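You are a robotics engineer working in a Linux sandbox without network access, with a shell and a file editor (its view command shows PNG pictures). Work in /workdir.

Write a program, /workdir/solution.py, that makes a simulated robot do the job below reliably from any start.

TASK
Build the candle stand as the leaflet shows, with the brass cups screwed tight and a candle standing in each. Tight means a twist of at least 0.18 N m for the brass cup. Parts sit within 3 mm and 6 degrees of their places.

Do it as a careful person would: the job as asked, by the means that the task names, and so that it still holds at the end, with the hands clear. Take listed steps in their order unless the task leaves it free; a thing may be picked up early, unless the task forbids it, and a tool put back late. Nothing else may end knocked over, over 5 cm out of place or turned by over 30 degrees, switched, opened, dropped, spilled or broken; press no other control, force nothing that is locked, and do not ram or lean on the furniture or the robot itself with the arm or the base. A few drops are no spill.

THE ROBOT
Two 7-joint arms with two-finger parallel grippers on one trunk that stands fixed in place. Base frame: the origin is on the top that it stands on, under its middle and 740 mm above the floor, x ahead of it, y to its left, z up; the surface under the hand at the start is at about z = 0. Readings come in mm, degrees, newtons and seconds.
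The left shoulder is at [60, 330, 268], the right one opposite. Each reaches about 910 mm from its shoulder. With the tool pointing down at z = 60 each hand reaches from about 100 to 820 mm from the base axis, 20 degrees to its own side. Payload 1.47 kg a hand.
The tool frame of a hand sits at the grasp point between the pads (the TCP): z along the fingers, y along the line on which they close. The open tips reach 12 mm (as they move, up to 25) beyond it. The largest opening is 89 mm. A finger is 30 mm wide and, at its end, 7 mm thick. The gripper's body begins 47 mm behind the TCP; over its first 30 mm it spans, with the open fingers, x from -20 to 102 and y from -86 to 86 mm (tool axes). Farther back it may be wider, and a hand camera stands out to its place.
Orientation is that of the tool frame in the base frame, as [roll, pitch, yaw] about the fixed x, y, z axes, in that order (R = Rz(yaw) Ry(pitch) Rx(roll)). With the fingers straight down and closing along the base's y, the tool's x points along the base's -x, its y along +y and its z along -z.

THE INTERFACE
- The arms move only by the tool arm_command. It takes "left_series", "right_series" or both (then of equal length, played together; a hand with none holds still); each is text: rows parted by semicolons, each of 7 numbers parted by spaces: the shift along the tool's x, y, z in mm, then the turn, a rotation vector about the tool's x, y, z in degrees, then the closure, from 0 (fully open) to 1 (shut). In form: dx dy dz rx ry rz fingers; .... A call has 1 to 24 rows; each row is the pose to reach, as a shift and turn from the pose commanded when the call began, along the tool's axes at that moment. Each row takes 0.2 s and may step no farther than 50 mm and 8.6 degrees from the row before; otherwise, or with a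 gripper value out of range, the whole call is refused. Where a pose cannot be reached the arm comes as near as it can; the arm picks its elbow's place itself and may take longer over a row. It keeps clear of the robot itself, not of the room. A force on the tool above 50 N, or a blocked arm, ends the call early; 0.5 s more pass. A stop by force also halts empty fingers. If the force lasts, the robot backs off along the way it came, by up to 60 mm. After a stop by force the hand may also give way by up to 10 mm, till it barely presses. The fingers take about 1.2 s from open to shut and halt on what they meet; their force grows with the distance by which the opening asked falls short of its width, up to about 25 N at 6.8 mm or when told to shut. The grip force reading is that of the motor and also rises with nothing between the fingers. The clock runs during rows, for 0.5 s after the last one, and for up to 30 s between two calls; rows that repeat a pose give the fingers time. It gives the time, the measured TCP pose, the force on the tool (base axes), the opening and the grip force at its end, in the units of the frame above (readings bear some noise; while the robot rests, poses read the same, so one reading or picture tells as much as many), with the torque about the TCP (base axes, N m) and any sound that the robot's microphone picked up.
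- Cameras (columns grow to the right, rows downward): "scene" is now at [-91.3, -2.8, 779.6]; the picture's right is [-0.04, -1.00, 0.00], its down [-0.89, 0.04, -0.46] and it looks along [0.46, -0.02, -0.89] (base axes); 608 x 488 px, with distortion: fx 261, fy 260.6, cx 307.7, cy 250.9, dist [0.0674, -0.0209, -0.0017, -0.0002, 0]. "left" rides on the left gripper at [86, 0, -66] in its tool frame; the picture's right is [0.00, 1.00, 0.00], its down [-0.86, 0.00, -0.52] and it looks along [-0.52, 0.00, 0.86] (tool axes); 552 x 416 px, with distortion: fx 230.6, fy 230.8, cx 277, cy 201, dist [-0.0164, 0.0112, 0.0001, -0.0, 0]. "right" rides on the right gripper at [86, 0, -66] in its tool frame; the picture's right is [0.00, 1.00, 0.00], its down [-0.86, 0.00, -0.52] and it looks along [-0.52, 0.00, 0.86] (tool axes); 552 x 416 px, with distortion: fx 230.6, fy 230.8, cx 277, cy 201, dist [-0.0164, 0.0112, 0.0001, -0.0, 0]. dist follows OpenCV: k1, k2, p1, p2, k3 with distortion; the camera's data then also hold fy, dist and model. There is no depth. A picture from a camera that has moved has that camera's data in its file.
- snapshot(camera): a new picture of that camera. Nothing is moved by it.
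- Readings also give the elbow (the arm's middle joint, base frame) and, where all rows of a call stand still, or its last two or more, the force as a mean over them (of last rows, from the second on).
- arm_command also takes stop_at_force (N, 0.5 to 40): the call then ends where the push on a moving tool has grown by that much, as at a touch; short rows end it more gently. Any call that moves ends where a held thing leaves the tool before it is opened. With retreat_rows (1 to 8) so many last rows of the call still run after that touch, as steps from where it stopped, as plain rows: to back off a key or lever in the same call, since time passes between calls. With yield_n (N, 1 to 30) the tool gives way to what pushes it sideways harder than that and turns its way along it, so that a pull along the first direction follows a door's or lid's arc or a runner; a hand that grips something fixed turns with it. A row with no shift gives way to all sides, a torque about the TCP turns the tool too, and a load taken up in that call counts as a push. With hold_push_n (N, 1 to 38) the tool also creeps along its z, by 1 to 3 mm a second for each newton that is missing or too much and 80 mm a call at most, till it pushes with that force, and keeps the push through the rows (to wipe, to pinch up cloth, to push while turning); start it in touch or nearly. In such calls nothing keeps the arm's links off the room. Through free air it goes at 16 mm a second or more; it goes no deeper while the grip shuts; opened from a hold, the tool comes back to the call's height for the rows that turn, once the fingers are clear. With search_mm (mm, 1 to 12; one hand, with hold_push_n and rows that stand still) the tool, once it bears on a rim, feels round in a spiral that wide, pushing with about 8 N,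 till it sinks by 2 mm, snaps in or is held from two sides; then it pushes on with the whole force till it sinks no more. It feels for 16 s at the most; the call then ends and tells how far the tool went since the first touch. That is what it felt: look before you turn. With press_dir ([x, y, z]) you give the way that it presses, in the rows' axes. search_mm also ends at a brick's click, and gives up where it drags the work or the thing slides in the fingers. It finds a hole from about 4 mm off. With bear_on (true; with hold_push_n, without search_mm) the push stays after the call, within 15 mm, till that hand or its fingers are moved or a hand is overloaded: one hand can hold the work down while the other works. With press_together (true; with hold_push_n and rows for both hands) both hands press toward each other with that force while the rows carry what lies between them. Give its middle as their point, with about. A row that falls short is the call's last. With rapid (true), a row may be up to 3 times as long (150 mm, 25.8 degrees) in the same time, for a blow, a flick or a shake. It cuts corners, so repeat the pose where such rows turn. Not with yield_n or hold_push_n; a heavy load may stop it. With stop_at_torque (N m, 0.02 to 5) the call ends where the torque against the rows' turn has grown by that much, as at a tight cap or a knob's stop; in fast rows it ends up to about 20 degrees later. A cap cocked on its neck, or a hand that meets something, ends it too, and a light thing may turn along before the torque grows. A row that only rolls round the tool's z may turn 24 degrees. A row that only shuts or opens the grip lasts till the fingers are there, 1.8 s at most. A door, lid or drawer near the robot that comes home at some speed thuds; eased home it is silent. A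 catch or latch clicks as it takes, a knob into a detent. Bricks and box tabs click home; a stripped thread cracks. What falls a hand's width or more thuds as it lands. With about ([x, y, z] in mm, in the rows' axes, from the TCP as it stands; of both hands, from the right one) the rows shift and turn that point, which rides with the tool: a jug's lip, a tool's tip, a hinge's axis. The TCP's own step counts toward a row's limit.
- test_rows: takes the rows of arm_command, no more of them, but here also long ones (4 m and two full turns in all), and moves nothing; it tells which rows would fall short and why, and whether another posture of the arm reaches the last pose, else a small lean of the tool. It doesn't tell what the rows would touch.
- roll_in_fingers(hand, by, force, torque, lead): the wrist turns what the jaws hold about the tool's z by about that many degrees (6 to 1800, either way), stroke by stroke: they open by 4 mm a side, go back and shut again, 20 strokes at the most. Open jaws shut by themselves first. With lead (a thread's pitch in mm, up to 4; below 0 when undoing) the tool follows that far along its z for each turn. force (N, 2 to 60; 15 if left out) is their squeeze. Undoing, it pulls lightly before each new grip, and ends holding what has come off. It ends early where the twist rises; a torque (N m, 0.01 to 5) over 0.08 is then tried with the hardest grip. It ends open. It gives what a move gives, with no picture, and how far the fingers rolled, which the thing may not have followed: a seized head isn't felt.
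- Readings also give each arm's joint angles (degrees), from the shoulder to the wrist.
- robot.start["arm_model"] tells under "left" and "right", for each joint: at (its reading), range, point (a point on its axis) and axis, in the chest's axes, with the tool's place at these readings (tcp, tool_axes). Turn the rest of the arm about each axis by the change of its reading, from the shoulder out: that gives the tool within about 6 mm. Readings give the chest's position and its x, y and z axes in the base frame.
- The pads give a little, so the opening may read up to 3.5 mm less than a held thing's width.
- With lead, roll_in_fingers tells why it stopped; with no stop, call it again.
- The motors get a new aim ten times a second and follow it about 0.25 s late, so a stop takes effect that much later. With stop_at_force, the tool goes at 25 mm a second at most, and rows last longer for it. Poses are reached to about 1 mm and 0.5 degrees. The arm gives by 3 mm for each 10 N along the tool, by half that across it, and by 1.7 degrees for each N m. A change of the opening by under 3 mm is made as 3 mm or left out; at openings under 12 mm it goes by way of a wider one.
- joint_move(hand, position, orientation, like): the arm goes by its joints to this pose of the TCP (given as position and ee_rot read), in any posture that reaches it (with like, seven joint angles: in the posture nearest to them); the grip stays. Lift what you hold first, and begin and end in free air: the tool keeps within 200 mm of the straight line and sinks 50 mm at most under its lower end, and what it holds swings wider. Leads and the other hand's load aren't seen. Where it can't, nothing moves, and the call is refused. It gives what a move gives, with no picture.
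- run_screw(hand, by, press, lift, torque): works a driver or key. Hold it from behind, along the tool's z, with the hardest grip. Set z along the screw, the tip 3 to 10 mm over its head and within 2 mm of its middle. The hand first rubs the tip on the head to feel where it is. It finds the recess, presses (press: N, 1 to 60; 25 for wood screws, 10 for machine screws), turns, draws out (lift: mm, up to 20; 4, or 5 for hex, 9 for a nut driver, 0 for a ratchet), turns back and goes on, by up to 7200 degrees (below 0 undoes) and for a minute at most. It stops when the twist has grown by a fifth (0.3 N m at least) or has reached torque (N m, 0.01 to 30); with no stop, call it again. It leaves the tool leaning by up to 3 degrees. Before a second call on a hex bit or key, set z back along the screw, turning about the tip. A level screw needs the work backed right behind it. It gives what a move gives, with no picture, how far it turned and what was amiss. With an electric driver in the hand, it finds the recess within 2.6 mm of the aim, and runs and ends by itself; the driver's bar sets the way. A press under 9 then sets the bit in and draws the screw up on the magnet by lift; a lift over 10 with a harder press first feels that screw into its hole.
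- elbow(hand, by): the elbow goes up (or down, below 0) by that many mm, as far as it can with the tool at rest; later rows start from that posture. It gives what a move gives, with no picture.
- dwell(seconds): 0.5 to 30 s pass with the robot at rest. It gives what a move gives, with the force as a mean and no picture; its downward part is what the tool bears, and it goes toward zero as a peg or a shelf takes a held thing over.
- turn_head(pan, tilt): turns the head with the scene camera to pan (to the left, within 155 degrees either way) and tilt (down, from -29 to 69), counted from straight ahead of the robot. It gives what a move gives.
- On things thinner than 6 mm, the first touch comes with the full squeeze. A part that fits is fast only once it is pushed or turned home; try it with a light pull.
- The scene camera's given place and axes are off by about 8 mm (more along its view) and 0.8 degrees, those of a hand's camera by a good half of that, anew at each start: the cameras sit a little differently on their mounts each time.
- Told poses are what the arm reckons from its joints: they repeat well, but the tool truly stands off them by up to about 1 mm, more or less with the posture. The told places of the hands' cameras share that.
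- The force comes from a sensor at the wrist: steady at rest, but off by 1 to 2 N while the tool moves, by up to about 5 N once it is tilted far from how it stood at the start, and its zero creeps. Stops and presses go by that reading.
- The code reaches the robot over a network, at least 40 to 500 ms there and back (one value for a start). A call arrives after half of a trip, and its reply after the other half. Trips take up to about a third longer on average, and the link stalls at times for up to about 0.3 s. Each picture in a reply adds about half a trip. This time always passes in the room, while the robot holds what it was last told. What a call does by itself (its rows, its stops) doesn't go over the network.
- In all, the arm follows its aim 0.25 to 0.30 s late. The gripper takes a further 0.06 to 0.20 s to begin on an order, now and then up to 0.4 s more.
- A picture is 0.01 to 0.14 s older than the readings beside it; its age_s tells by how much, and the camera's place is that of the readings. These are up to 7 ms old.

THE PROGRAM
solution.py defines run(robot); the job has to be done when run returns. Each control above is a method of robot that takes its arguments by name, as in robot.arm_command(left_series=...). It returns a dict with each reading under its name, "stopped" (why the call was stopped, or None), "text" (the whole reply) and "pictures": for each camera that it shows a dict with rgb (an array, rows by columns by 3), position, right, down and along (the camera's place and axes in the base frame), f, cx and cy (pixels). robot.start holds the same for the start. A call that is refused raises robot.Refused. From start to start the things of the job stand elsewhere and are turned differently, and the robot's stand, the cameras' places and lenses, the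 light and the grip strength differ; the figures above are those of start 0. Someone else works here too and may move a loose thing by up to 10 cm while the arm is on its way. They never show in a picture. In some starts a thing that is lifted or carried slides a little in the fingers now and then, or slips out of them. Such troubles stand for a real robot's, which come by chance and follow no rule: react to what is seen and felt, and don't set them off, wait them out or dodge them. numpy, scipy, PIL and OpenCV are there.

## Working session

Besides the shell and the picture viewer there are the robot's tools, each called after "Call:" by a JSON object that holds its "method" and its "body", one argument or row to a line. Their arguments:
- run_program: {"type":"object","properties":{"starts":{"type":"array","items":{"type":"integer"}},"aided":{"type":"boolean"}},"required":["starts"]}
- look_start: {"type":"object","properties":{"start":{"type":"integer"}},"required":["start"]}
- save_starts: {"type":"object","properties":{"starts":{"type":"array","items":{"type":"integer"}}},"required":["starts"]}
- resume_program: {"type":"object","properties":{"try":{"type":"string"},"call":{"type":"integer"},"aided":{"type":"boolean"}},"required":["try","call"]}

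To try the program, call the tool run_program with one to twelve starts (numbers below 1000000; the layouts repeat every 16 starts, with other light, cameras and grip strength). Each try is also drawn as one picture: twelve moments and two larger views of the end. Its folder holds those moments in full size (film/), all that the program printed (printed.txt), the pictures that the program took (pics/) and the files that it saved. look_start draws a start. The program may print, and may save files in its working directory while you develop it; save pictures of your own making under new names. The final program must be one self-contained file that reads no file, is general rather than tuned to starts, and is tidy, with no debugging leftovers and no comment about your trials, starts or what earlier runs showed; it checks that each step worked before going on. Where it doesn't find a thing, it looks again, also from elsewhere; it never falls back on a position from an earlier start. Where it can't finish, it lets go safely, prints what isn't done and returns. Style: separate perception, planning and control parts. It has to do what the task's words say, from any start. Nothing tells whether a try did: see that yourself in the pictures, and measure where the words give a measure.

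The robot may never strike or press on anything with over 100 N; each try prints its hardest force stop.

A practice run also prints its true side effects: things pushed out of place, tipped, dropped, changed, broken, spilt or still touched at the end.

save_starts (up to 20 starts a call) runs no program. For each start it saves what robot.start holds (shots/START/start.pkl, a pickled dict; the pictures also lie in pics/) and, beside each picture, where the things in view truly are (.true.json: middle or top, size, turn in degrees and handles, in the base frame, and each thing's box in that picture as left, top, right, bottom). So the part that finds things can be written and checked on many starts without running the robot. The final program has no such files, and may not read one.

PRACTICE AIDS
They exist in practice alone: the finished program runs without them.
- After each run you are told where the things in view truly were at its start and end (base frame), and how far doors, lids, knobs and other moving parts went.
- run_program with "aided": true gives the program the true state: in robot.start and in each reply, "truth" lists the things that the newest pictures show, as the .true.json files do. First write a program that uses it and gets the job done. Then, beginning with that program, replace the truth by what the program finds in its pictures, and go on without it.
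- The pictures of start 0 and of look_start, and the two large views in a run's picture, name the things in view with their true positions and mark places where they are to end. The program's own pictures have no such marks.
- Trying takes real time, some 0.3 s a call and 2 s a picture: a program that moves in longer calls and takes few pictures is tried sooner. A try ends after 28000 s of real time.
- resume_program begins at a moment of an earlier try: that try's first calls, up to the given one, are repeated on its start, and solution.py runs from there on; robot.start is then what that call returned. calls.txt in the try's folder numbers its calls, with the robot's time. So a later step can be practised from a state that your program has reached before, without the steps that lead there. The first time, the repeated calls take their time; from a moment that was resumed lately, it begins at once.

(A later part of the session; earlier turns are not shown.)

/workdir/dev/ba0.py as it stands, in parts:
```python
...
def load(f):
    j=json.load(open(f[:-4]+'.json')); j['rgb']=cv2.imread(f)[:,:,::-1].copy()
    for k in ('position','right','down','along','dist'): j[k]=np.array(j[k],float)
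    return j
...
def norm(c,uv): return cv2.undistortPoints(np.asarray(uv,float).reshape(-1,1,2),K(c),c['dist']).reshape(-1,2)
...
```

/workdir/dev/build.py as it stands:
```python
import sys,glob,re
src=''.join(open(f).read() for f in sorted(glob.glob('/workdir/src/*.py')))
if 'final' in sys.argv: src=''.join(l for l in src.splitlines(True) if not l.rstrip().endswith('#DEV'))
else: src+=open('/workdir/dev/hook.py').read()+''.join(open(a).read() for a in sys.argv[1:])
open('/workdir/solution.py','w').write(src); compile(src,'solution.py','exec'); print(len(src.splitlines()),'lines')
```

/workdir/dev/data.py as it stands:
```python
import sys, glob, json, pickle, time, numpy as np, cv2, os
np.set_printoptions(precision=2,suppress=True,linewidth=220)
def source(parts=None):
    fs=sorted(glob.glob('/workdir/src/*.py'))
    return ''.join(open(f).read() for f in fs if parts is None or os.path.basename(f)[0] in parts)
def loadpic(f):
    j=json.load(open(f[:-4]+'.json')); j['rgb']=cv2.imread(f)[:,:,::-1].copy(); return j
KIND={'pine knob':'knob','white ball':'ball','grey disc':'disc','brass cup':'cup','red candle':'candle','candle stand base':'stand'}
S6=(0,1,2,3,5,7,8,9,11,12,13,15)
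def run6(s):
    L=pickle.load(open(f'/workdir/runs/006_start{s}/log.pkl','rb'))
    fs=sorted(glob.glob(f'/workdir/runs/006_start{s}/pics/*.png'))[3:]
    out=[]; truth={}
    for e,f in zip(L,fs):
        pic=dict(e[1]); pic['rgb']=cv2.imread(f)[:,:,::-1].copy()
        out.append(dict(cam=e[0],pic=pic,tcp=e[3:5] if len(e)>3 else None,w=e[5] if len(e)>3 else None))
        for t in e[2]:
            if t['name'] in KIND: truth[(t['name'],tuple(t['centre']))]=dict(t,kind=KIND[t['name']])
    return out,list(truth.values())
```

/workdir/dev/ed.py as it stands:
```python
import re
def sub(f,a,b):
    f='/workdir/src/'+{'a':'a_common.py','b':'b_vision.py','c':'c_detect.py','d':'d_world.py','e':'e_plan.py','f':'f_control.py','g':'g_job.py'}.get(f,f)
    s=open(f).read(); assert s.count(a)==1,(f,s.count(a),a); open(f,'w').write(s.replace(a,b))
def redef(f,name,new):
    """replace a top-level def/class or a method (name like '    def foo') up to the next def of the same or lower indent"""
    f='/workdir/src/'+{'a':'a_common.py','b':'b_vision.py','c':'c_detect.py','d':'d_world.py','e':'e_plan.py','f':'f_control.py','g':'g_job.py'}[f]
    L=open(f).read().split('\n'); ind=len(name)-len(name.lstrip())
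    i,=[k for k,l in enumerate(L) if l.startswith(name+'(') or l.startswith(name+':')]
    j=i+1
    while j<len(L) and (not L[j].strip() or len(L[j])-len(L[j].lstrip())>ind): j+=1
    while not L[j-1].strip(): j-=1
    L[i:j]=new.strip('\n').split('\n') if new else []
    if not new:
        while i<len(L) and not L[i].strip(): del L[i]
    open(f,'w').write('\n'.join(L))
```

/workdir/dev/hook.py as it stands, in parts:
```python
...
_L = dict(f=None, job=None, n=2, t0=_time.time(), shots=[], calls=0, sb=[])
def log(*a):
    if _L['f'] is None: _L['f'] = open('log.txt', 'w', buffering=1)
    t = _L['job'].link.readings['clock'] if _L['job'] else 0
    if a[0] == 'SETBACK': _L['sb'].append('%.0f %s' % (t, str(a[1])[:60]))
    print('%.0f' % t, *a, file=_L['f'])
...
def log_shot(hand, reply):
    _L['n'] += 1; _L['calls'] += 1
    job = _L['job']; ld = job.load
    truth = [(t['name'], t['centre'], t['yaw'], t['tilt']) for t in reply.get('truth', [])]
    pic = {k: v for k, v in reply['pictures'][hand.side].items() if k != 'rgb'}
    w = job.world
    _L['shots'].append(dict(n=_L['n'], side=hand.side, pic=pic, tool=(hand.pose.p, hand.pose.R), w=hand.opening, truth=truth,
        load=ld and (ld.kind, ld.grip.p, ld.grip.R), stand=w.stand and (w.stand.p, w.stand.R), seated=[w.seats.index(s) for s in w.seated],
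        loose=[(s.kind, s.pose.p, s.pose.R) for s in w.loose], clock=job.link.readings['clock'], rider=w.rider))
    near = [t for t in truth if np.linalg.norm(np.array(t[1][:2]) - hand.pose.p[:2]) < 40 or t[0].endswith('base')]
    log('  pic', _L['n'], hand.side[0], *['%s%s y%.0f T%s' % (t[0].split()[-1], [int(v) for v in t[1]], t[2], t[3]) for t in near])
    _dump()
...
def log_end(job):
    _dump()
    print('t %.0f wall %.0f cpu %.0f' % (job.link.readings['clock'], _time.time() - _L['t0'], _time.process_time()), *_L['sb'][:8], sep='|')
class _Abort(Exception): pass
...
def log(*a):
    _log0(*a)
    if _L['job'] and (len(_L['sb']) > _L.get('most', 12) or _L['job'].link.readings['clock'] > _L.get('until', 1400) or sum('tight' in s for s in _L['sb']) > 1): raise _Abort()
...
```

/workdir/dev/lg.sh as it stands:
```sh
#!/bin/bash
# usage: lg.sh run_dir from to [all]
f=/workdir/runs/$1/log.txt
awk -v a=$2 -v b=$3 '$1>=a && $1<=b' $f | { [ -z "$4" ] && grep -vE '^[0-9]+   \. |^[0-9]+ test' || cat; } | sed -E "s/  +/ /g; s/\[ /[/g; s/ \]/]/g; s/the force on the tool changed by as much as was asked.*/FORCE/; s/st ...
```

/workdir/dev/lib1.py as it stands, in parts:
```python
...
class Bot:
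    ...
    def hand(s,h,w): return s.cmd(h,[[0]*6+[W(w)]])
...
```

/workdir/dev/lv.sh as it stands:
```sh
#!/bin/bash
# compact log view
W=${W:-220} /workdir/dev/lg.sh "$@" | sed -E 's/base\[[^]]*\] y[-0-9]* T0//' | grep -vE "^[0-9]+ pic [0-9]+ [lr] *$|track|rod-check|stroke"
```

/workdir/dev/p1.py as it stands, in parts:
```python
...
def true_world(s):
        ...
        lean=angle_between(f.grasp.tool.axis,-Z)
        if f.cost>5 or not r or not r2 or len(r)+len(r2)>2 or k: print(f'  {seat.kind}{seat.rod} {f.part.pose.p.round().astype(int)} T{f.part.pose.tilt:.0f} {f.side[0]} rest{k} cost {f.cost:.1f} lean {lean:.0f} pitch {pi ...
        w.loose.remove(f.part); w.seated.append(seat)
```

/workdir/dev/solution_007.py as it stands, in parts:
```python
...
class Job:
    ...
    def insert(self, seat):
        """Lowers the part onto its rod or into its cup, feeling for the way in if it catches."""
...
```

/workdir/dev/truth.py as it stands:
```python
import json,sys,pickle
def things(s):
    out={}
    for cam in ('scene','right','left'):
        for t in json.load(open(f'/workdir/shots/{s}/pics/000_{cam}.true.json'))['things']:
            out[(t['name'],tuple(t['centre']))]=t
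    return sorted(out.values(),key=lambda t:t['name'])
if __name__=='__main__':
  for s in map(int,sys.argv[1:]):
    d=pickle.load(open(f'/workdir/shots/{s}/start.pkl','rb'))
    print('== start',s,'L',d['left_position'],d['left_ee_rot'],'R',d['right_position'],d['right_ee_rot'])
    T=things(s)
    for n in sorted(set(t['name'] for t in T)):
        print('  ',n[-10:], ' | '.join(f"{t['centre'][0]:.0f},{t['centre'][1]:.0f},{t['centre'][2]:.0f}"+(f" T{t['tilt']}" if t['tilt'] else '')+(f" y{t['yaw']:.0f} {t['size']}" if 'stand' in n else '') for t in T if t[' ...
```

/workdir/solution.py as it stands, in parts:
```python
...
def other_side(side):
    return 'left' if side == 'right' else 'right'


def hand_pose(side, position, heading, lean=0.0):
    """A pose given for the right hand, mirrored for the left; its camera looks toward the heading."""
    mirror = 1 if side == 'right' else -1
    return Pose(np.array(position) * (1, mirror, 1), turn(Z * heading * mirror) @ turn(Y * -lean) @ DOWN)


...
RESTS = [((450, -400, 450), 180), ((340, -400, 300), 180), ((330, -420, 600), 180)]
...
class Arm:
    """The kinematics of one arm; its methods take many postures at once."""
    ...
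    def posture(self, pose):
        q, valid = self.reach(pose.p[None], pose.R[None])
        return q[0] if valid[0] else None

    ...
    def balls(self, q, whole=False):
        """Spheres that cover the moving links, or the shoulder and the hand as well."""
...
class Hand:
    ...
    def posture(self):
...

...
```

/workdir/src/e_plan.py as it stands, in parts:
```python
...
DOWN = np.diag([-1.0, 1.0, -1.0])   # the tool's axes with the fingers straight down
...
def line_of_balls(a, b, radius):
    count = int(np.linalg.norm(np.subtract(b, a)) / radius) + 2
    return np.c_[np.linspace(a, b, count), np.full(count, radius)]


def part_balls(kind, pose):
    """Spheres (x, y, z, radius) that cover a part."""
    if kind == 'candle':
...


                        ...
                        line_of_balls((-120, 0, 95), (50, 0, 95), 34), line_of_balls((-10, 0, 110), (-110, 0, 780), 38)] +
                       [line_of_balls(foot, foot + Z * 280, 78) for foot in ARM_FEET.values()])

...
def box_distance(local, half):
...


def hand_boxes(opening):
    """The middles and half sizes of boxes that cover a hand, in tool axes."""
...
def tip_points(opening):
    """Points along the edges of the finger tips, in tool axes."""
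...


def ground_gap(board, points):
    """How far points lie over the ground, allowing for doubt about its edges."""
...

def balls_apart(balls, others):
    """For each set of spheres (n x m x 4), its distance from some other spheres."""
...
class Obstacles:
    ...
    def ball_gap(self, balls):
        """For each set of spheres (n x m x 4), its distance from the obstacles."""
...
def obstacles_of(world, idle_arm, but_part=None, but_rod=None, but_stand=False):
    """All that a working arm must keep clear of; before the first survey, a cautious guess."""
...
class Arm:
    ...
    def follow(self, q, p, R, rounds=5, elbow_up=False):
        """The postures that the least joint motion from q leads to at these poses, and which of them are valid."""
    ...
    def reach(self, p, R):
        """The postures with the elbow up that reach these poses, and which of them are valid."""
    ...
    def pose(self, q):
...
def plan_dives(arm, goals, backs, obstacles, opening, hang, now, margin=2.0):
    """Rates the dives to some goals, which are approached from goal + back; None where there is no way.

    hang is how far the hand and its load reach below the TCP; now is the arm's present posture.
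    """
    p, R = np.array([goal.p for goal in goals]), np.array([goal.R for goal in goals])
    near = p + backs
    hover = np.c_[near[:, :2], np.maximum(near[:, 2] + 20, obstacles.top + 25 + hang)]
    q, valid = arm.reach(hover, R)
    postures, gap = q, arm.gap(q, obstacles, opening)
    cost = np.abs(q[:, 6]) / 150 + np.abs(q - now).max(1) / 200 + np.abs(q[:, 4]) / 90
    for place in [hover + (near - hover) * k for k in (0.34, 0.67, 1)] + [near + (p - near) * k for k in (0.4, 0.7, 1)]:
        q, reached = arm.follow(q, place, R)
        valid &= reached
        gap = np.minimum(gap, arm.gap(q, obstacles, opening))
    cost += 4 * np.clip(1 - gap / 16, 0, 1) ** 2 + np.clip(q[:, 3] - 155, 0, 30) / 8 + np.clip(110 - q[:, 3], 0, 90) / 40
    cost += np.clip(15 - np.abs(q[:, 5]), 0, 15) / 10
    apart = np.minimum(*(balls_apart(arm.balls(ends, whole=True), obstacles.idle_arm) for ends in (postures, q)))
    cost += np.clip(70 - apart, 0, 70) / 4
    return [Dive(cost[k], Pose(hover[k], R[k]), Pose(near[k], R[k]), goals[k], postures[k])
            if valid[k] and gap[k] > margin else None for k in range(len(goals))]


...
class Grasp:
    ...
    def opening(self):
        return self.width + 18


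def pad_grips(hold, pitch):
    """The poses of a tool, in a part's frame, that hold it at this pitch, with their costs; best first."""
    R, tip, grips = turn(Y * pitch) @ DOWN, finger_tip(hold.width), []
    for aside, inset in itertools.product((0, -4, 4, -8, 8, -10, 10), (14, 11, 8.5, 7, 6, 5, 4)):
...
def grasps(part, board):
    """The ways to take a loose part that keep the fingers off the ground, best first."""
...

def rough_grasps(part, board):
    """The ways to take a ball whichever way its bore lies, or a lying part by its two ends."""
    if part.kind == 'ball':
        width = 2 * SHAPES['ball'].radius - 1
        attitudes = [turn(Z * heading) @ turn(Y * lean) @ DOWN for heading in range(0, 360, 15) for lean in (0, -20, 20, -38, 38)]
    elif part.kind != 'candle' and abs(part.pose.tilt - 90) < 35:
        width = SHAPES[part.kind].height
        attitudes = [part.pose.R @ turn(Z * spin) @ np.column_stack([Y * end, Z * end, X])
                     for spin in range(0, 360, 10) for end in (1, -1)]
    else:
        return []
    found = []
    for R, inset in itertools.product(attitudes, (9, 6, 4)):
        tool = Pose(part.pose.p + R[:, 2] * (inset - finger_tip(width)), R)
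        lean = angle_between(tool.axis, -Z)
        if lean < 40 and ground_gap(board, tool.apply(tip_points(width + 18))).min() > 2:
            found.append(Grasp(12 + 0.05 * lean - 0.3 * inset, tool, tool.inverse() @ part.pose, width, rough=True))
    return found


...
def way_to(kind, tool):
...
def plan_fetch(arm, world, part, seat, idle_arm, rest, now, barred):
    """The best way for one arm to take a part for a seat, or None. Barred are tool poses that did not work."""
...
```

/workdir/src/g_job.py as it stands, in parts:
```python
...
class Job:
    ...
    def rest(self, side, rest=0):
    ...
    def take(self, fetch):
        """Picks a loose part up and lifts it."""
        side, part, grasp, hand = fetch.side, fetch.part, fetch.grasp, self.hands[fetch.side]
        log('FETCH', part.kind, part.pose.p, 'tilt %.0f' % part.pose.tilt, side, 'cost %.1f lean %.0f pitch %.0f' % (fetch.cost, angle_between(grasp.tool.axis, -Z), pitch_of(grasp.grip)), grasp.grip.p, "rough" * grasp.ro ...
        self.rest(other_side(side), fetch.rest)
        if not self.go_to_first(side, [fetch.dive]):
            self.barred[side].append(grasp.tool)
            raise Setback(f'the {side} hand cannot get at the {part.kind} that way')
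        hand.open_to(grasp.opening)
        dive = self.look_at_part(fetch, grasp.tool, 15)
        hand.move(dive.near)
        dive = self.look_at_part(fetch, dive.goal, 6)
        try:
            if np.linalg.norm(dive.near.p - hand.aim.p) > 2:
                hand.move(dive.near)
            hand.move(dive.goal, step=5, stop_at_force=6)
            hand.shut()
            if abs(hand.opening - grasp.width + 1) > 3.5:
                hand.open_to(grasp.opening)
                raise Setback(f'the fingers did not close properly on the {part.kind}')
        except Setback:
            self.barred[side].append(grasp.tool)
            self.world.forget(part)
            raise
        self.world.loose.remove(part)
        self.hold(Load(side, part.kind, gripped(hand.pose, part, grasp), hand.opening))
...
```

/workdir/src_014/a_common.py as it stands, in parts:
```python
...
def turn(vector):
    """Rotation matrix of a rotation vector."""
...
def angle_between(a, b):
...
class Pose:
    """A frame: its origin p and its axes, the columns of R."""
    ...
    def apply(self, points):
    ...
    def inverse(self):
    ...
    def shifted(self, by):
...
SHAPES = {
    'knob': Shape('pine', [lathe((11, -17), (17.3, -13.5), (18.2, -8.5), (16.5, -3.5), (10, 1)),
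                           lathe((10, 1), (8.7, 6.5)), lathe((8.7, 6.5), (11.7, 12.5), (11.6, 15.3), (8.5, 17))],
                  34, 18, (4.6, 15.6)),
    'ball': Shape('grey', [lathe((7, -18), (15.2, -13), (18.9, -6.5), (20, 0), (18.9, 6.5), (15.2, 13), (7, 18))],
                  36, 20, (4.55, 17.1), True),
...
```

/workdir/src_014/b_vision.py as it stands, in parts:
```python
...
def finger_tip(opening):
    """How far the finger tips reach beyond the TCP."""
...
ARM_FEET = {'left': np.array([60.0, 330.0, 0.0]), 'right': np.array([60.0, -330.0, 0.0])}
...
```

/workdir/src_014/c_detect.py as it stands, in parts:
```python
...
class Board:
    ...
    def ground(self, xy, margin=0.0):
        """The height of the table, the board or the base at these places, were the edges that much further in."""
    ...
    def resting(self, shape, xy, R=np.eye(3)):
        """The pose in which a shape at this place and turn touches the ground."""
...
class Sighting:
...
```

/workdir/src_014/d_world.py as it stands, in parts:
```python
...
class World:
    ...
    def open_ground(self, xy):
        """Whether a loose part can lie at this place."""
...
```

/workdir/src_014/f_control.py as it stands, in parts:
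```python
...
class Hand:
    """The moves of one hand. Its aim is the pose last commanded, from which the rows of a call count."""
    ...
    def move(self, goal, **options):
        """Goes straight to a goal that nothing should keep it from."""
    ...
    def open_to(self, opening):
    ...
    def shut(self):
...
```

```bash
cd /workdir/dev; sed -i 's/direct {f.direct}/{"rough"*f.grasp.rough}/' p1.py; (python3 p1.py 0 1 2 3 4 5 6 7 > /tmp/a.txt &  python3 p1.py 8 9 10 11 12 13 14 15 > /tmp/b.txt; wait); cat /tmp/a.txt /tmp/b.txt | cut -c1-190
```

```text
== 0 
  disc1 [ 204 -231   16] T24 l rest0 cost 11.4 lean 15 pitch 30 grip [ 0.   0.  17.7]  q [ 74   9   0 110   9  48  95] legs 1 1 1.3s
== 1 move [143.  16.  36.] -> [203.  28.  37.] turn 0 [np.float64(1.1), np.float64(1.0)] 0.4s
  knob1 [-22 102  17] T0 l rest0 cost 6.6 lean 0 pitch 0 grip [0.  0.  9.6]  q [ 110  -48    0  155    0   73 -160] legs 2 2 1.2s
  disc1 [ 243 -316   19] T0 r rest0 cost 8.1 lean 15 pitch 15 grip [ 0.   0.  18.7]  q [  3 -45   0 152   1  88   3] legs 1 1 1.9s
  disc1 [223 361  19] T0 l rest0 cost 8.5 lean 15 pitch 15 grip [ 0.   0.  18.7]  q [-12 -50   0 154   1  91   3] legs 1 1 1.1s
== 2 
  ball1 [  95 -244   18] T0 r rest0 cost 12.5 lean 38 pitch 38 grip [ 0.   0.  16.7]  q [ 73 -42   0 153  -2 106  -2] legs 1 1 2.0s
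== 3 
  knob1 [100  43  17] T0 r rest0 cost 9.3 lean 23 pitch 23 grip [ 6.7  0.  12.3]  q [ 77  -3   0 119  12  84  28] legs 1 1 1.1s
  disc1 [ 205 -354   17] T29 r rest0 cost 11.8 lean 24 pitch 52 grip [ 8.   0.  11.7]  q [ -6 -47   0 153  -2  97  -5] legs 1 1 0.9s
== 4 
  knob1 [196 -92  20] T27 l rest0 cost 5.1 lean 27 pitch 0 grip [ 4.   0.  10.6]  q [ 84  -7   0 128 -31  60 -80] legs 1 1 0.6s
== 5 move [238.  -5.  37.] -> [238.  -5.  37.] turn -18 [np.float64(0.8), np.float64(0.8)] 0.4s
  knob1 [199 319  21] T39 l rest0 cost 25.1 lean 21 pitch 60 grip [ 0.6  0.  11.4]  q [  3 -50   0 154   1  97   3] legs 1 [] 1.7s
  disc1 [ 249 -292   19] T0 l rest0 cost 6.4 lean 0 pitch 0 grip [ 0.   0.  15.7]  q [73 38  0 62  0 79 -2] legs 2 1 1.9s
  ball1 [ 263 -417   27] T0 r rest0 cost 5.6 lean 7 pitch 7 grip [ 0.   0.  12.7]  q [-24 -45   0 152   1  80   6] legs 1 1 1.0s
  disc1 [144 210  10] T0 l rest0 cost 10.9 lean 23 pitch 23 grip [ 8.   0.  17.7]  q [ 69 -50   0 155  -8  97 -21] legs 1 1 1.2s
== 6 move [197.  23.  36.] -> [227.  23.  37.] turn 24 [np.float64(0.9), np.float64(1.1)] 0.4s
  knob1 [223 268  26] T0 l rest0 cost 9.9 lean 15 pitch 15 grip [ 7.8  0.  10.9]  q [ 19 -50   0 154   1  91   4] legs 1 1 0.8s
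  ball1 [ 142 -198   18] T0 r rest0 cost 8.1 lean 23 pitch 23 grip [-0.   0.  15.2]  q [ 71 -46   0 153  -7  95 -19] legs 1 1 1.7s
  disc1 [ 273 -359   19] T0 l rest0 cost 5.7 lean 7 pitch 7 grip [ 0.   0.  17.7]  q [73 53  0 39  0 80 -2] legs 2 1 0.7s
== 7 
  knob1 [113 180  17] T0 l rest0 cost 11.1 lean 23 pitch 23 grip [ 6.7  0.  12.3]  q [ 72 -45   0 152  -1  95  -3] legs 1 1 1.0s
  ball2 [ 402 -207   27] T0 l rest0 cost 5.9 lean 15 pitch 15 grip [ 0.   0.  12.7]  q [  62   27    0   83  -15   64 -112] legs 1 1 2.1s
  disc1 [250 337  19] T0 l rest0 cost 7.9 lean 15 pitch 15 grip [ 0.   0.  18.7]  q [ -2 -44   0 151   0  88  -2] legs 1 1 1.6s
  ball1 [  62 -146   18] T0 l rest0 cost 7.5 lean 23 pitch 23 grip [-0.   0.  15.2]  q [ 83  -9   0 131  25  46 112] legs 2 1 1.4s
  disc1 [103  22  10] T0 r rest0 cost 9.6 lean 15 pitch 15 grip [ 0.   0.  18.7]  q [ 74 -16   0 133  14  72  54] legs 1 1 0.9s
== 8 
  disc1 [150 -47  15] T20 l rest0 cost 6.0 lean 10 pitch 15 grip [ 0.   0.  16.7]  q [ 82  -9   0 125  -8  70  57] legs 1 1 2.2s
  ball1 [ 199 -418   27] T0 r rest0 cost 7.0 lean 15 pitch 15 grip [ 0.   0.  12.7]  q [-32 -51   0 154   0  91  -2] legs 1 1 1.9s
  disc1 [173 268  19] T0 l rest0 cost 11.6 lean 30 pitch 30 grip [10.   0.  16.7]  q [ 29 -43   0 152   0 101  -1] legs 1 1 1.3s
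== 9 move [167. -23.  37.] -> [179. -23.  37.] turn -18 [np.float64(1.0), np.float64(0.9)] 0.4s
  knob2 [306 312  26] T0 l rest0 cost 5.2 lean 0 pitch 0 grip [0.  0.  9.6]  q [  4 -47   0 155   0  73   4] legs 1 1 1.5s
  NO PLAN knob on the middle rod [array([ 43., 233.,  17.])]
  ball2 [ 165 -419   18] T0 r rest0 cost 11.0 lean 22 pitch 23 grip [10.   0.  18.7]  q [-42 -50   0 154   1  98   3] legs 1 2 2.5s
  disc1 [ 232 -450   19] T0 r rest0 cost 6.8 lean 7 pitch 7 grip [-0.   0.  17.7]  q [-34 -48   0 154  -1  82  -4] legs 1 1 2.4s
  ball1 [ 600 -303   19] T80 r rest0 cost 11.2 lean 40 pitch 60 grip [-0.   0.  15.2]  q [ -4  -2   0 130  54  34 -86] legs 1 2 1.3s
  disc1 [195 290  19] T0 l rest0 cost 10.4 lean 23 pitch 23 grip [ 8.   0.  17.7]  q [ 16 -49   0 154   0  98   1] legs 1 1 1.2s
== 10 move [196.  25.  37.] -> [256.  25.  37.] turn -48 [np.float64(1.2), np.float64(1.0)] 0.4s
  knob1 [264 347  26] T0 r rest0 cost 7.0 lean 7 pitch 7 grip [ 1.1  0.  11.7]  q [ 72  48   0  48   4  78 -34] legs 2 1 0.7s
  ball1 [ 152 -178   18] T0 r rest0 cost 6.9 lean 15 pitch 15 grip [ 0.   0.  12.7]  q [ 63 -48   0 153  -3  89 -11] legs 1 1 1.1s
  disc1 [ 93 211  10] T0 l rest0 cost 11.4 lean 30 pitch 30 grip [10.   0.  16.7]  q [ 75 -45   0 153   0 102   0] legs 1 1 1.4s
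== 11 
  knob1 [ 82 119  17] T0 r rest0 cost 2.0 lean 0 pitch 0 grip [0.  0.  9.6]  q [ 87  -4   0 121   0  63  42] legs 2 1 0.6s
  ball1 [ 176 -340   19] T100 r rest0 cost 16.8 lean 43 pitch 60 grip [-8.   0.  16.7]  q [  8 -32   0 148  -9 105 146] legs 1 1 1.4s
== 12 
  knob1 [151 251  17] T0 l rest0 cost 12.2 lean 30 pitch 30 grip [ 5.8  0.  12.7]  q [ 51 -46   0 153  -5 102  -9] legs 1 1 1.0s
  disc1 [ 265 -305   19] T0 l rest0 cost 3.1 lean 0 pitch 0 grip [ 0.   0.  15.7]  q [72 44  0 53  0 83 -3] legs 2 1 1.7s
  ball1 [ 88 -51  18] T0 l rest0 cost 5.7 lean 15 pitch 15 grip [ 0.   0.  12.7]  q [ 82  -5   0 120   6  78  20] legs 1 1 1.1s
  disc1 [227 411  19] T0 l rest0 cost 8.0 lean 15 pitch 15 grip [ 0.   0.  18.7]  q [-27 -45   0 152   1  88   3] legs 1 1 1.1s
== 13 move [238. -37.  37.] -> [238. -37.  37.] turn 24 [np.float64(0.9), np.float64(0.8)] 0.4s
  disc1 [55 85 10] T0 r rest0 cost 5.5 lean 7 pitch 7 grip [-0.   0.  17.7]  q [ 88  -6   0 122   5  69  41] legs 2 1 2.1s
  disc1 [ 223 -398   19] T0 r rest0 cost 8.2 lean 15 pitch 15 grip [ 0.   0.  18.7]  q [-25 -47   0 153   1  89   5] legs 1 1 1.3s
== 14 move [183. -32.  34.] -> [231. -32.  37.] turn 0 [np.float64(1.0), np.float64(1.3)] 0.4s
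== 15 
  knob1 [154 220  17] T0 l rest0 cost 11.4 lean 22 pitch 23 grip [ 6.7  0.  12.3]  q [ 48 -48   0 153   1  97   3] legs 1 1 1.1s
  disc1 [ 218 -339   19] T0 r rest0 cost 9.9 lean 23 pitch 23 grip [ 8.   0.  17.7]  q [ -2 -45   0 152  -1  95  -2] legs 1 1 1.2s
```

```bash
cd /workdir; cat > dev/s5.py <<'E'
import pickle,sys,collections,re
sys.path.insert(0,'/workdir')
from solution import *
np.set_printoptions(precision=0,suppress=True,linewidth=200)
rows,hov=pickle.load(open('/tmp/self_rows.pkl','rb'))
am,cp,ca,out=pickle.load(open(f'/workdir/runs/015_start43/self.pkl','rb'))
start={'arm_model':am,'chest position':cp,'chest axes':ca}
arms={k:Arm(k,start) for k in ('left','right')}
restq={s:arms[s].posture(hand_pose(s,*RESTS[0])) for s in arms}
idle={s:arms[other_side(s)].balls(restq[other_side(s)][None],True)[0] for s in arms}
R=[]
for side,ok,q,p in hov:
    if q[0]<55 or p[1]*(1 if side=='right' else -1)<-100: continue
    b=arms[side].balls(q[None],True)[0]
    D=cdist(b[:,:3],idle[side][:,:3])-b[:,3:]-idle[side][:,3]
    i,j=np.unravel_index(D.argmin(),D.shape)
    R.append((D.min(),ok,i,j,p*(1,1 if side=='right' else -1,1),q))
R.sort(key=lambda r:r[0])
for lo in range(-40,160,20): print(lo,[ '%s%d-%d'%('+' if r[1] else 'X',r[2],r[3]) for r in R if lo<=r[0]<lo+20])
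q=np.array([87,-4,0,121,0,63,42.]); b=arms['right'].balls(q[None],True)[0]; D=cdist(b[:,:3],idle['right'][:,:3])-b[:,3:]-idle['right'][:,3]; print(D.min(),np.unravel_index(D.argmin(),D.shape))
E
python3 dev/s5.py; grep -m3 -A6 "FETCH knob \[ *8" runs/014_start43/log.txt | cut -c1-220 | head -24; grep -m2 -A3 "FETCH knob \[ *4[0-9]\." runs/01[34]_start{9,41}/log.txt | cut -c1-250
```

```text
-40 []
-20 ['+13-15', 'X13-15', 'X13-15', '+12-15']
0 ['X14-15', 'X13-15', '+14-15', '+13-15', 'X12-15', 'X14-15', 'X13-15', 'X13-15', 'X13-15', 'X13-15', 'X13-15', 'X13-15', 'X13-15', 'X14-15', '+13-15', '+14-15', 'X13-15', '+14-15', 'X13-15', '+13-15', 'X13-15', 'X14-15', 'X13-15', '+13-15']
20 ['X12-15', '+13-15', 'X13-15', 'X13-15', 'X13-15', '+13-15', 'X11-0', 'X13-15', '+14-15', 'X12-15', '+13-15', 'X13-15', 'X12-15', '+13-15', 'X13-15', 'X13-15', 'X13-15', 'X13-15', 'X13-15', 'X12-15', '+13-15', 'X13-15', 'X13-15', '+13-15', '+13-15', '+12-15', 'X13-15', 'X13-15', 'X14-15', 'X13-15', 'X14-15', '+14-15', 'X13-15']
40 ['+13-15', '+13-15', '+14-15', '+11-0', 'X14-15', 'X13-15', '+13-15', '+12-15', '+13-15', '+14-15', 'X11-0', '+13-15', '+13-15', 'X13-15', '+12-15', '+13-15', 'X13-15', 'X12-15', 'X13-15', '+13-15', '+11-13', '+12-15', '+13-15', 'X13-15', 'X13-15']
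60 ['X13-15', '+13-15', '+12-15', '+13-15', '+13-15', 'X13-15', '+13-15', '+11-0', '+11-0', 'X13-15', '+14-15', '+12-15', 'X13-15', '+12-15', '+11-13', 'X13-15', '+13-15', '+13-15', '+12-15', '+13-15', '+12-15', '+12-15']
80 ['+13-15', '+13-15', '+13-15', '+13-15', '+11-12', '+13-15', '+14-15', '+13-15']
100 ['+14-15', '+13-15', '+14-15', '+13-15', '+13-15', '+13-15', '+13-15', '+14-15', '+13-15', '+13-15', '+13-15']
120 ['+13-15', '+13-15', '+12-15']
140 ['+13-15', '+13-15', '+13-15']
73.84505867858977 (np.int64(13), np.int64(15))
139 FETCH knob [ 81.6 120.3  17. ] tilt 0 right cost 6.6 lean 0 pitch 0 [0.  0.  9.6] True
142   . 73 joint l [450.7, 399.6, 449.9] w 49.7 F [-0.2, -0.1, -0.5] q [ -8 -11  -1  92   0  99 -10] 
145   . 74 joint r [300.3, -5.4, 340.3] w 88.7 F [0.1, 0.2, 0.5] q [ 52 -14   2 114   0  81  -7] 
145 REFUSED it found no way there; nothing moved [ 87.3  -3.5   0.  120.6  -0.   62.9  -2.7]
146   . 75 joint r [230.8, 63.7, 284.5] w 88.7 F [-0.2, 0.2, 0.3] q [ 64  -9   2 118   0  72   6] 
146 REFUSED it found no way there; nothing moved [ 87.3  -3.5   0.  120.6  -0.   62.9  -2.7]
147   . 76 joint r [156.3, 92.1, 257.9] w 88.7 F [0.0, 0.2, 0.3] q [ 74  -8   3 121   0  68  17] 
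--
147 FETCH knob [ 81.6 120.3  17. ] tilt 0 left cost 8.1 lean 7 pitch 7 [-1.1  0.  11.7] True
151   . 77 joint r [450.8, -398.6, 449.9] w 88.7 F [0.0, 0.1, 0.5] q [ -9 -11  -1  92   0  99 -10] 
155   . 78 joint l [82.9, 117.8, 230.8] w 49.7 F [-0.7, -0.3, 0.0] q [ 79 -48   2 154   4  81  19] 
155 test every row is in reach
156   . 79 arm_c l [83.0, 117.8, 230.7] w 53.6 F [-0.7, -0.2, -0.1] q [ 79 -48   2 154   4  81  19] 
156   pic 27 l base[324, -166, 83] y78 T0 knob[82, 119, 17] y-28 T0
156 refit knob [ 81.8 120.1  17. ] [ 0.2 -0.2 -0. ] tilt 0/0 e 0.99 q 0.98
runs/013_start41/log.txt:163 FETCH knob [ 47.8 225.7  20.4] tilt 51 left cost 25.8 lean 28 pitch 75 [-0.2  0.  16.9] False
runs/013_start41/log.txt-166   . 85 joint l [37.6, 213.9, 230.0] w 49.7 F [0.1, -0.4, -0.4] q [ 96 -49   0 154   2 102  31] 
runs/013_start41/log.txt-166 test every row is in reach
runs/013_start41/log.txt-167   . 86 arm_c l [37.9, 213.4, 229.8] w 53.6 F [0.1, -0.1, -0.3] q [ 96 -49   0 154   2 102  31] 
--
runs/013_start41/log.txt:167 FETCH knob [ 41.8 232.1  17. ] tilt 0 left cost 15.5 lean 38 pitch 38 [ 4.8  0.  13.4] True
runs/013_start41/log.txt-170   . 88 joint l [42.1, 227.6, 230.1] w 53.6 F [0.2, -0.2, -0.4] q [ 91 -41   2 152   3 107   2] 
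runs/013_start41/log.txt-170 test every row is in reach
runs/013_start41/log.txt-172   . 89 arm_c l [42.1, 227.8, 230.2] w 53.6 F [0.3, -0.2, -0.4] q [ 91 -41   2 152   3 107   2] grep: runs/01[34]_start9/log.txt: No such file or directory
```

```bash
cd /workdir/dev; cat > p3.py <<'E'
from p1 import *
np.set_printoptions(precision=0,suppress=True,linewidth=200)
w,arms,st=true_world(9); arm=arms['left']
part=[p for p in w.loose if p.kind=='knob' and p.pose.p[0]<60][0]
restq={(h,k):arms[h].posture(hand_pose(h,*RESTS[k])) for h in arms for k in range(len(RESTS))}
idle=arms['right'].balls(restq['right',0][None],True)[0]
col=line_of_balls(ARM_FEET['left'],ARM_FEET['left']+Z*290,64); col=np.c_[np.linspace(col[0,:3],col[-1,:3],30),np.full(30,64)]
mid,half=hand_boxes(54); out=[]
for g in grasps(part,w.ground):
    back=way_to('knob',g.tool); near=g.tool.p+back; hover=np.r_[near[:2],230]
    q,v=arm.reach(hover[None],g.tool.R[None])
    if not v[0]: continue
    res=[]
    for p in [hover+(near-hover)*k for k in (0,.34,.67,1)]+[g.tool.p]:
        q,v2=arm.follow(q,p[None],g.tool.R[None]); v&=v2
        res.append(((box_distance(((col[:,:3]-p)@g.tool.R)[:,None]-mid,half)-64).min(),balls_apart(arm.balls(q),col)[0]))
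    res=np.array(res)
    if v[0]: out.append((res.min(),g.cost,angle_between(g.tool.axis,-Z),g.grip.p,res.T,q[0]))
out.sort(key=lambda o:-o[0])
for o in out[:8]: print('%.0f cost %.1f lean %.0f'%o[:3],o[3],*o[4],o[5])
E
python3 p3.py; cd ..; dev/lv.sh 013_start41 167 185 all | cut -c1-200 | head -20
```

```text
15 cost 10.2 lean 38 [ 5.  0. 13.] [15. 16. 16. 15. 15.] [75. 74. 73. 62. 59.] [103. -10.  -0. 170.  -2.  58.  -1.]
13 cost 10.2 lean 38 [ 5.  0. 13.] [13. 13. 13. 13. 13.] [75. 74. 73. 61. 58.] [ 94. -10.   0. 170.   3.  58.   2.]
8 cost 10.2 lean 38 [ 5.  0. 13.] [8. 8. 8. 8. 8.] [75. 74. 73. 58. 55.] [112. -11.  -1. 170.  -7.  58.  -4.]
5 cost 10.2 lean 38 [ 5.  0. 13.] [5. 5. 5. 5. 5.] [75. 74. 71. 56. 54.] [ 85. -11.   1. 171.   8.  58.   4.]
-0 cost 10.2 lean 38 [ 5.  0. 13.] [-0.  0.  0. -0. -0.] [76. 75. 66. 51. 48.] [121. -12.  -1. 172. -11.  58.  -6.]
-2 cost 10.2 lean 38 [ 5.  0. 13.] [-2. -2. -2. -2. -2.] [76. 75. 63. 48. 45.] [ 76. -13.   2. 172.  13.  58.   7.]
-5 cost 10.2 lean 38 [ 5.  0. 13.] [-5. -5. -4. -5. -5.] [76. 76. 55. 40. 37.] [130. -15.  -2. 174. -16.  57.  -9.]
-6 cost 10.2 lean 38 [ 5.  0. 13.] [-6. -6. -6. -5. -6.] [77. 76. 51. 35. 33.] [ 67. -16.   2. 175.  18.  57.   9.]
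167 . 86 arm_c l [37.9, 213.4, 229.8] w 53.6 F [0.1, -0.1, -0.3] q [96 -49 0 154 2 102 31] 
167 pic 29 l  knob[43, 233, 17] y-5 T0
167 refit knob [46.3 230.3 20.4] [-1.5 4.6 0.] tilt 51/45 e 0.50 q 0.39
167 noticed knob [41.8 232.1 17.] tilt 0 q 0.81
167 SETBACK the knob is not where it was
167 FETCH knob [41.8 232.1 17.] tilt 0 left cost 15.5 lean 38 pitch 38 [4.8 0. 13.4] True
170 . 88 joint l [42.1, 227.6, 230.1] w 53.6 F [0.2, -0.2, -0.4] q [91 -41 2 152 3 107 2] 
170 test every row is in reach
172 . 89 arm_c l [42.1, 227.8, 230.2] w 53.6 F [0.3, -0.2, -0.4] q [91 -41 2 152 3 107 2] 
172 pic 30 l  knob[43, 233, 17] y-5 T0
172 refit knob [42. 232. 17.] [0.2 -0.1 -0.] tilt 0/0 e 0.89 q 0.86
174 . 91 arm_c l [42.8, 228.4, 85.8] w 53.6 F [0.1, 0.0, -0.1] q [90 -24 5 168 4 74 1] 
174 pic 31 l  knob[43, 233, 17] y-5 T0
174 refit knob [41.9 232.2 16.9] [-0.1 0.2 -0.1] tilt 0/0 e 0.62 q 0.43
179 . 93 arm_c l [42.0, 227.9, 31.2] w 53.6 F [0.1, -0.1, -0.4] q [89 -10 6 170 5 58 1] {force: 6}
180 . 94 arm_c l [42.0, 227.8, 30.7] w 36.4 F [0.1, -0.1, -0.4] q [89 -10 6 170 5 58 1] 
182 . 95 arm_c l [42.0, 228.1, 85.7] w 36.4 F [0.0, -0.2, -0.8] q [91 -24 4 168 4 74 2] 
184 . 96 arm_c l [41.4, 228.3, 230.4] w 36.4 F [0.1, -0.2, -0.8] q [91 -42 3 152 3 107 2] 
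```

```bash
cd /workdir/dev; cat > /tmp/e2.py <<'E'
import sys; sys.path.insert(0,'/workdir/dev')
from ed import *
sub('e','foot + Z * 280, 78)','foot + Z * 285, 73)')
sub('e','np.clip(70 - apart, 0, 70) / 4','np.clip(88 - apart, 0, 40) / 2.5')
sub('e','''    return np.c_[np.linspace(a, b, count), np.full(count, radius)]''','''    return np.c_[np.linspace(a, b, count), np.full(count, radius)]''')
sub('e','count = int(np.linalg.norm(np.subtract(b, a)) / radius) + 2','count = int(np.linalg.norm(np.subtract(b, a)) / min(radius, 36)) + 2')
sub('g','''        self.rest(other_side(side), fetch.rest)
        if not self.go_to_first''','''        self.rest(other_side(side), fetch.rest)
        hand.open_to(grasp.opening)
        if not self.go_to_first''')
sub('g','''that way')
        hand.open_to(grasp.opening)
''','''that way')
''')
E
python3 /tmp/e2.py; (python3 p1.py 9 11 2 > /tmp/a.txt &  python3 p1.py 5 10 12 > /tmp/b.txt; wait); cat /tmp/a.txt /tmp/b.txt | cut -c1-190
cat > p4.py <<'E'
# map of where a part has no plan
from p1 import *
kind,tilt=sys.argv[1],float(sys.argv[2])
w,arms,st=true_world(4); w.loose=[p for p in w.loose if p.kind=='candle']
restq={(h,k):arms[h].posture(hand_pose(h,*RESTS[k])) for h in arms for k in range(len(RESTS))}
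idle=lambda h,k: arms[other_side(h)].balls(restq[other_side(h),k][None],True)[0]
seat=[s for s in w.seats if s.kind==kind][0]; rng=np.random.default_rng(0); t0=time.time(); worst=0
print(kind,tilt,w.stand.p.round(),w.room)
ys=np.arange(-600,561,60)
for x in list(range(720,300,-105))+list(range(240,-90,-60)):
    line=''
    for y in ys:
        R=turn(Z*rng.uniform(0,360))@turn(Y*tilt); part=Sighting(kind,w.ground.resting(SHAPES[kind],np.array([x,y,0.]),R),0.9)
        ob=obstacles_of(w,idle('left',0))
        if min(np.linalg.norm(part.pose.p[:2]-f[:2]) for f in [*ARM_FEET.values(),0*Z])<85 or not w.open_ground(np.array([x,y])) or ob.ball_gap(part_balls(kind,part.pose)[None])[0]<-15: line+='  #'; continue
        t1=time.time()
        P=[p for p in [plan_fetch(arms[h],w,part,seat,idle(h,0),0,restq[h,0],[]) for h in arms] if p]
        worst=max(worst,time.time()-t1)
        f=min(P,key=lambda f:f.cost) if P else None
        line+=' --' if not f else '%2d%s'%(min(f.cost,99),'R' if f.grasp.rough else ' ')
    print('%4d'%x,line)
print('%.0fs worst %.1f'%(time.time()-t0,worst))
E
(timeout 500 python3 p4.py ball 90 > /tmp/a.txt & timeout 500 python3 p4.py knob 105 > /tmp/b.txt; wait); cat /tmp/a.txt /tmp/b.txt
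```

```text
== 9 move [167. -23.  37.] -> [179. -23.  37.] turn -18 [np.float64(1.0), np.float64(0.9)] 0.4s
  knob2 [306 312  26] T0 l rest0 cost 5.2 lean 0 pitch 0 grip [0.  0.  9.6]  q [  4 -47   0 155   0  73   4] legs 1 1 1.6s
  knob1 [ 43 233  17] T0 l rest0 cost 18.1 lean 38 pitch 38 grip [ 4.8  0.  13.4]  q [ 94 -42   0 153   2 107   4] legs 1 1 1.0s
  ball2 [ 165 -419   18] T0 r rest0 cost 11.0 lean 22 pitch 23 grip [10.   0.  18.7]  q [-42 -50   0 154   1  98   3] legs 1 2 2.5s
  disc1 [ 232 -450   19] T0 r rest0 cost 6.8 lean 7 pitch 7 grip [-0.   0.  17.7]  q [-34 -48   0 154  -1  82  -4] legs 1 1 2.3s
  ball1 [ 600 -303   19] T80 r rest0 cost 11.2 lean 40 pitch 60 grip [-0.   0.  15.2]  q [ -4  -2   0 130  54  34 -86] legs 1 2 1.2s
  disc1 [195 290  19] T0 l rest0 cost 10.4 lean 23 pitch 23 grip [ 8.   0.  17.7]  q [ 16 -49   0 154   0  98   1] legs 1 1 1.1s
== 11 
  knob1 [ 82 119  17] T0 r rest0 cost 7.7 lean 7 pitch 7 grip [-1.1  0.  11.7]  q [ 85  -9   0 128   5  55 142] legs 2 1 0.8s
  ball1 [ 176 -340   19] T100 r rest0 cost 16.8 lean 43 pitch 60 grip [-8.   0.  16.7]  q [  8 -32   0 148  -9 105 146] legs 1 1 1.4s
  disc1 [ 131 -137   10] T0 r rest0 cost 6.9 lean 7 pitch 7 grip [-0.   0.  17.7]  q [ 71 -49   0 154  -1  82  -4] legs 1 1 0.9s
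== 2 
  ball1 [  95 -244   18] T0 r rest0 cost 10.9 lean 38 pitch 38 grip [ 0.   0.  16.7]  q [ 73 -42   0 153  -2 106  -2] legs 1 1 2.0s
== 5 move [238.  -5.  37.] -> [238.  -5.  37.] turn -18 [np.float64(0.8), np.float64(0.8)] 0.5s
  knob1 [199 319  21] T39 l rest0 cost 25.1 lean 21 pitch 60 grip [ 0.6  0.  11.4]  q [  3 -50   0 154   1  97   3] legs 1 [] 1.4s
  disc1 [ 249 -292   19] T0 r rest0 cost 7.8 lean 15 pitch 15 grip [ 0.   0.  18.7]  q [ 12 -43   0 151  -1  87  -3] legs 1 1 2.0s
  ball1 [ 263 -417   27] T0 r rest0 cost 5.6 lean 7 pitch 7 grip [ 0.   0.  12.7]  q [-24 -45   0 152   1  80   6] legs 1 1 1.6s
  disc1 [144 210  10] T0 l rest0 cost 10.9 lean 23 pitch 23 grip [ 8.   0.  17.7]  q [ 69 -50   0 155  -8  97 -21] legs 1 1 1.1s
== 10 move [196.  25.  37.] -> [256.  25.  37.] turn -48 [np.float64(1.2), np.float64(1.0)] 0.4s
  knob1 [264 347  26] T0 l rest0 cost 7.5 lean 7 pitch 7 grip [-1.1  0.  11.7]  q [ -4 -49   0 154  -1  82  -4] legs 1 1 1.1s
  ball1 [ 152 -178   18] T0 r rest0 cost 6.9 lean 15 pitch 15 grip [ 0.   0.  12.7]  q [ 63 -48   0 153  -3  89 -11] legs 1 1 2.0s
  disc1 [ 93 211  10] T0 l rest0 cost 11.4 lean 30 pitch 30 grip [10.   0.  16.7]  q [ 75 -45   0 153   0 102   0] legs 1 1 1.3s
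== 12 
  knob1 [151 251  17] T0 l rest0 cost 12.2 lean 30 pitch 30 grip [ 5.8  0.  12.7]  q [ 51 -46   0 153  -5 102  -9] legs 1 1 1.1s
  disc1 [ 265 -305   19] T0 r rest0 cost 6.9 lean 7 pitch 7 grip [-0.   0.  17.7]  q [  6 -49   0 154   1  82   6] legs 1 1 2.0s
  ball1 [ 88 -51  18] T0 l rest0 cost 5.7 lean 15 pitch 15 grip [ 0.   0.  12.7]  q [ 82  -5   0 120   6  78  20] legs 1 1 1.2s
  disc1 [227 411  19] T0 l rest0 cost 8.0 lean 15 pitch 15 grip [ 0.   0.  18.7]  q [-27 -45   0 152   1  88   3] legs 1 1 1.2s
ball 90.0 [ 302. -124.   37.] Room(far=783.0, right=-739.0, left=436.0, leaflet=(579.0, -334.0, 88.0))
 720 14 28R10 13  --  #  #  #  #  #  #  # --13 28R30R11  9   #  #
 615  9 10 10 12 30R  #  #  #  #  #  #  #28R10 10 10 10 10   #  #
 510 11 12   #  #  #14 13 10  9 10 10 10 10 10 10 10 10 10   #  #
 405 11 10 10 10 10 10 10 10 10 10 10 10 10 10 10 10 10 10   #  #
 240 11 10 10 10 10 12 39R28R31R28R28R10 10 10 10 10 10 10   #  #
 180 10 15 11 10 35R13 16 13 12 11 11 10 10 11 12 11 12 10   #  #
 120 14 10 11 27R  #  #27R10 10 12 10 10 10 13 12   #  #11   #  #
  60 10 10 11 40R  #  #30R15 13   #  #  #13 15 15   #  #29R  #  #
   0 11 11 12 38R  #  #14 13 28   #  #  #27 14 30R  #  #15   #  #
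 -60 11 22 10 11 12 13 11 10 10   #  #  #12 10 12 12 13 11   #  #
229s worst 4.0
knob 105.0 [ 302. -124.   37.] Room(far=783.0, right=-739.0, left=436.0, leaflet=(579.0, -334.0, 88.0))
 720  -- --31 33  --  #  #  #  #  #  #  # --33  -- --35 15   #  #
 615 28 28 17 18  --  #  #  #  #  #  #  # --28 15 15 18 27   #  #
 510 28 28   #  #  #34 18 15 28 18 18 27 28 18 15 15 18 15   #  #
 405 15 25 28 15 17 15 15 24 27 15 27 18 15 19 18 19 18 18   #  #
 240 28 18 19 17 31 28  --33  -- --33 18 15 15 16 24 18 18   #  #
 180 17 30 29 18 40 34 32 28 28 28 27 15 16 18 28 33 18 18   #  #
 120 29 19 18  --  #  # --18 15 27 30 29 18 27 34   #  #34   #  #
  60 24 25 25  --  #  # --35 30   #  #  #19 31 35   #  # --  #  #
   0 18 18 17 41   #  # --32 36   #  #  #20 34  --  #  #36   #  #
 -60 28 30 31 18 18 38 25 32 24   #  #  #18 32 34 26 36 34   #  #
356s worst 7.5
```

```bash
cd /workdir/dev; cat > /tmp/e3.py <<'E'
import sys; sys.path.insert(0,'/workdir/dev')
from ed import *
redef('e','def rough_grasps','''
def rough_grasps(part, board):
    """The ways to take a ball or a toppled part however it lies; the latter is best held square to its axis or along it."""
    if part.kind != 'ball' and part.pose.tilt < 30:
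        return []
    found, cloud = [], SHAPES[part.kind].cloud @ part.pose.R.T
    for heading, lean, inset in itertools.product(range(0, 360, 15), (0, -20, 20, -38, 38), (9, 6, 4)):
        R = turn(Z * heading) @ turn(Y * lean) @ DOWN
        width = np.ptp(cloud @ R[:, 1])
        tool = Pose(part.pose.p + R @ (0, (cloud @ R[:, 1]).max() - width / 2, inset - finger_tip(width)), R)
        skew = abs(np.sin(np.radians(2 * angle_between(part.pose.axis, R[:, 1])))) * (part.kind != 'ball')
        if width < 52 and ground_gap(board, tool.apply(tip_points(width + 18))).min() > 2:
            found.append(Grasp(12 + 0.05 * abs(lean) - 0.3 * inset + 8 * skew, tool, tool.inverse() @ part.pose, width, True))
    return found
''')
sub('e','''        return self.width + 18
''','''        return self.width + 18

    def holds(self, opening):
        """Whether fingers that stop at this opening have the part as meant; a rough grasp may turn it."""
        return self.width - (0.45 * self.width if self.rough else 4.5) < opening < self.width + 2.5
''')
sub('g','if abs(hand.opening - grasp.width + 1) > 3.5:','if not grasp.holds(hand.opening):')
E
python3 /tmp/e3.py
cat > x_drop.py <<'E'


_L['most'], _L['until'] = 24, 1700
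_rng = dict(r=None, done=set())
def _drop(job, where):
    ld = job.load; seat = job.world.next_seat; i = job.world.seats.index(seat)
    if _rng['r'] is None:
        r = _rng['r'] = np.random.default_rng(int(job.link.robot.start['pictures']['scene']['rgb'].astype(int).sum() % 100003))
        picks = [r.integers(0, 3), r.integers(3, 8), r.integers(8, 11), r.integers(11, 14)]
        _rng['plan'] = {int(k): ('near', 'near', 'hover', 'rod')[r.integers(4)] for k in picks}
        log('PLAN', _rng['plan'])
    if ld and _rng['plan'].get(i) == where and i not in _rng['done']:
        _rng['done'].add(i); h = job.hands[ld.side]
        log('DROP', ld.kind, where, h.pose.p); _L['sb'].append('DROP %s %s' % (ld.kind, where))
        h.open_to(ld.width + 8); h.shut()
_move0, _take0, _engage0 = Hand.move, Job.take, Job.engage
def _move(self, goal, **o):
    _move0(self, goal, **o)
    if o.get('step') == 14 and _L['job'].load: _drop(_L['job'], 'near')
def _take(self, f):
    _take0(self, f); _drop(self, 'hover')
def _engage(self, seat):
    h = self.hands[self.load.side]
    if _rng['plan'].get(self.world.seats.index(seat)) == 'rod' and self.world.seats.index(seat) not in _rng['done']:
        h.move(h.aim.shifted(np.r_[_rng['r'].uniform(-25, 25, 2), 0]))
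    _drop(self, 'rod'); _engage0(self, seat)
Hand.move, Job.take, Job.engage = _move, _take, _engage
E
sed -i "s/\*_L\['sb'\]\[:8\]/*_L['sb'][:16]/" hook.py
cd ..; python3 dev/build.py dev/x_drop.py; cd dev; (timeout 280 python3 p4.py knob 105 > /tmp/b.txt & timeout 280 python3 p1.py 11 5 9 > /tmp/a.txt; wait); cat /tmp/a.txt /tmp/b.txt | cut -c1-170
```

```text
2427 lines
== 11 
  knob1 [ 82 119  17] T0 r rest0 cost 7.7 lean 7 pitch 7 grip [-1.1  0.  11.7]  q [ 85  -9   0 128   5  55 142] legs 2 1 0.8s
  ball1 [ 176 -340   19] T100 r rest0 cost 16.8 lean 43 pitch 60 grip [-8.   0.  16.7]  q [  8 -32   0 148  -9 105 146] legs 1 1 1.5s
  disc1 [ 131 -137   10] T0 r rest0 cost 6.9 lean 7 pitch 7 grip [-0.   0.  17.7]  q [ 71 -49   0 154  -1  82  -4] legs 1 1 0.9s
== 5 move [238.  -5.  37.] -> [238.  -5.  37.] turn -18 [np.float64(0.8), np.float64(0.8)] 0.4s
  knob1 [199 319  21] T39 l rest0 cost 25.0 lean 38 pitch 77 grip [-0.   0.  15.1] rough q [  2 -30   0 146   1 103   2] legs 1 [] 2.2s
  disc1 [ 249 -292   19] T0 r rest0 cost 7.8 lean 15 pitch 15 grip [ 0.   0.  18.7]  q [ 12 -43   0 151  -1  87  -3] legs 1 1 2.3s
  ball1 [ 263 -417   27] T0 r rest0 cost 5.6 lean 7 pitch 7 grip [ 0.   0.  12.7]  q [-24 -45   0 152   1  80   6] legs 1 1 1.8s
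  disc1 [144 210  10] T0 l rest0 cost 10.9 lean 23 pitch 23 grip [ 8.   0.  17.7]  q [ 69 -50   0 155  -8  97 -21] legs 1 1 1.2s
== 9 move [167. -23.  37.] -> [179. -23.  37.] turn -18 [np.float64(1.0), np.float64(0.9)] 0.4s
  knob2 [306 312  26] T0 l rest0 cost 5.2 lean 0 pitch 0 grip [0.  0.  9.6]  q [  4 -47   0 155   0  73   4] legs 1 1 1.8s
  knob1 [ 43 233  17] T0 l rest0 cost 18.1 lean 38 pitch 38 grip [ 4.8  0.  13.4]  q [ 94 -42   0 153   2 107   4] legs 1 1 1.1s
  ball2 [ 165 -419   18] T0 r rest0 cost 11.0 lean 22 pitch 23 grip [10.   0.  18.7]  q [-42 -50   0 154   1  98   3] legs 1 2 2.6s
  disc1 [ 232 -450   19] T0 r rest0 cost 6.8 lean 7 pitch 7 grip [-0.   0.  17.7]  q [-34 -48   0 154  -1  82  -4] legs 1 1 2.4s
  ball1 [ 600 -303   19] T80 r rest0 cost 11.2 lean 40 pitch 60 grip [-0.   0.  15.2]  q [ -4  -2   0 130  54  34 -86] legs 1 2 1.3s
  disc1 [195 290  19] T0 l rest0 cost 10.4 lean 23 pitch 23 grip [ 8.   0.  17.7]  q [ 16 -49   0 154   0  98   1] legs 1 1 1.2s
```

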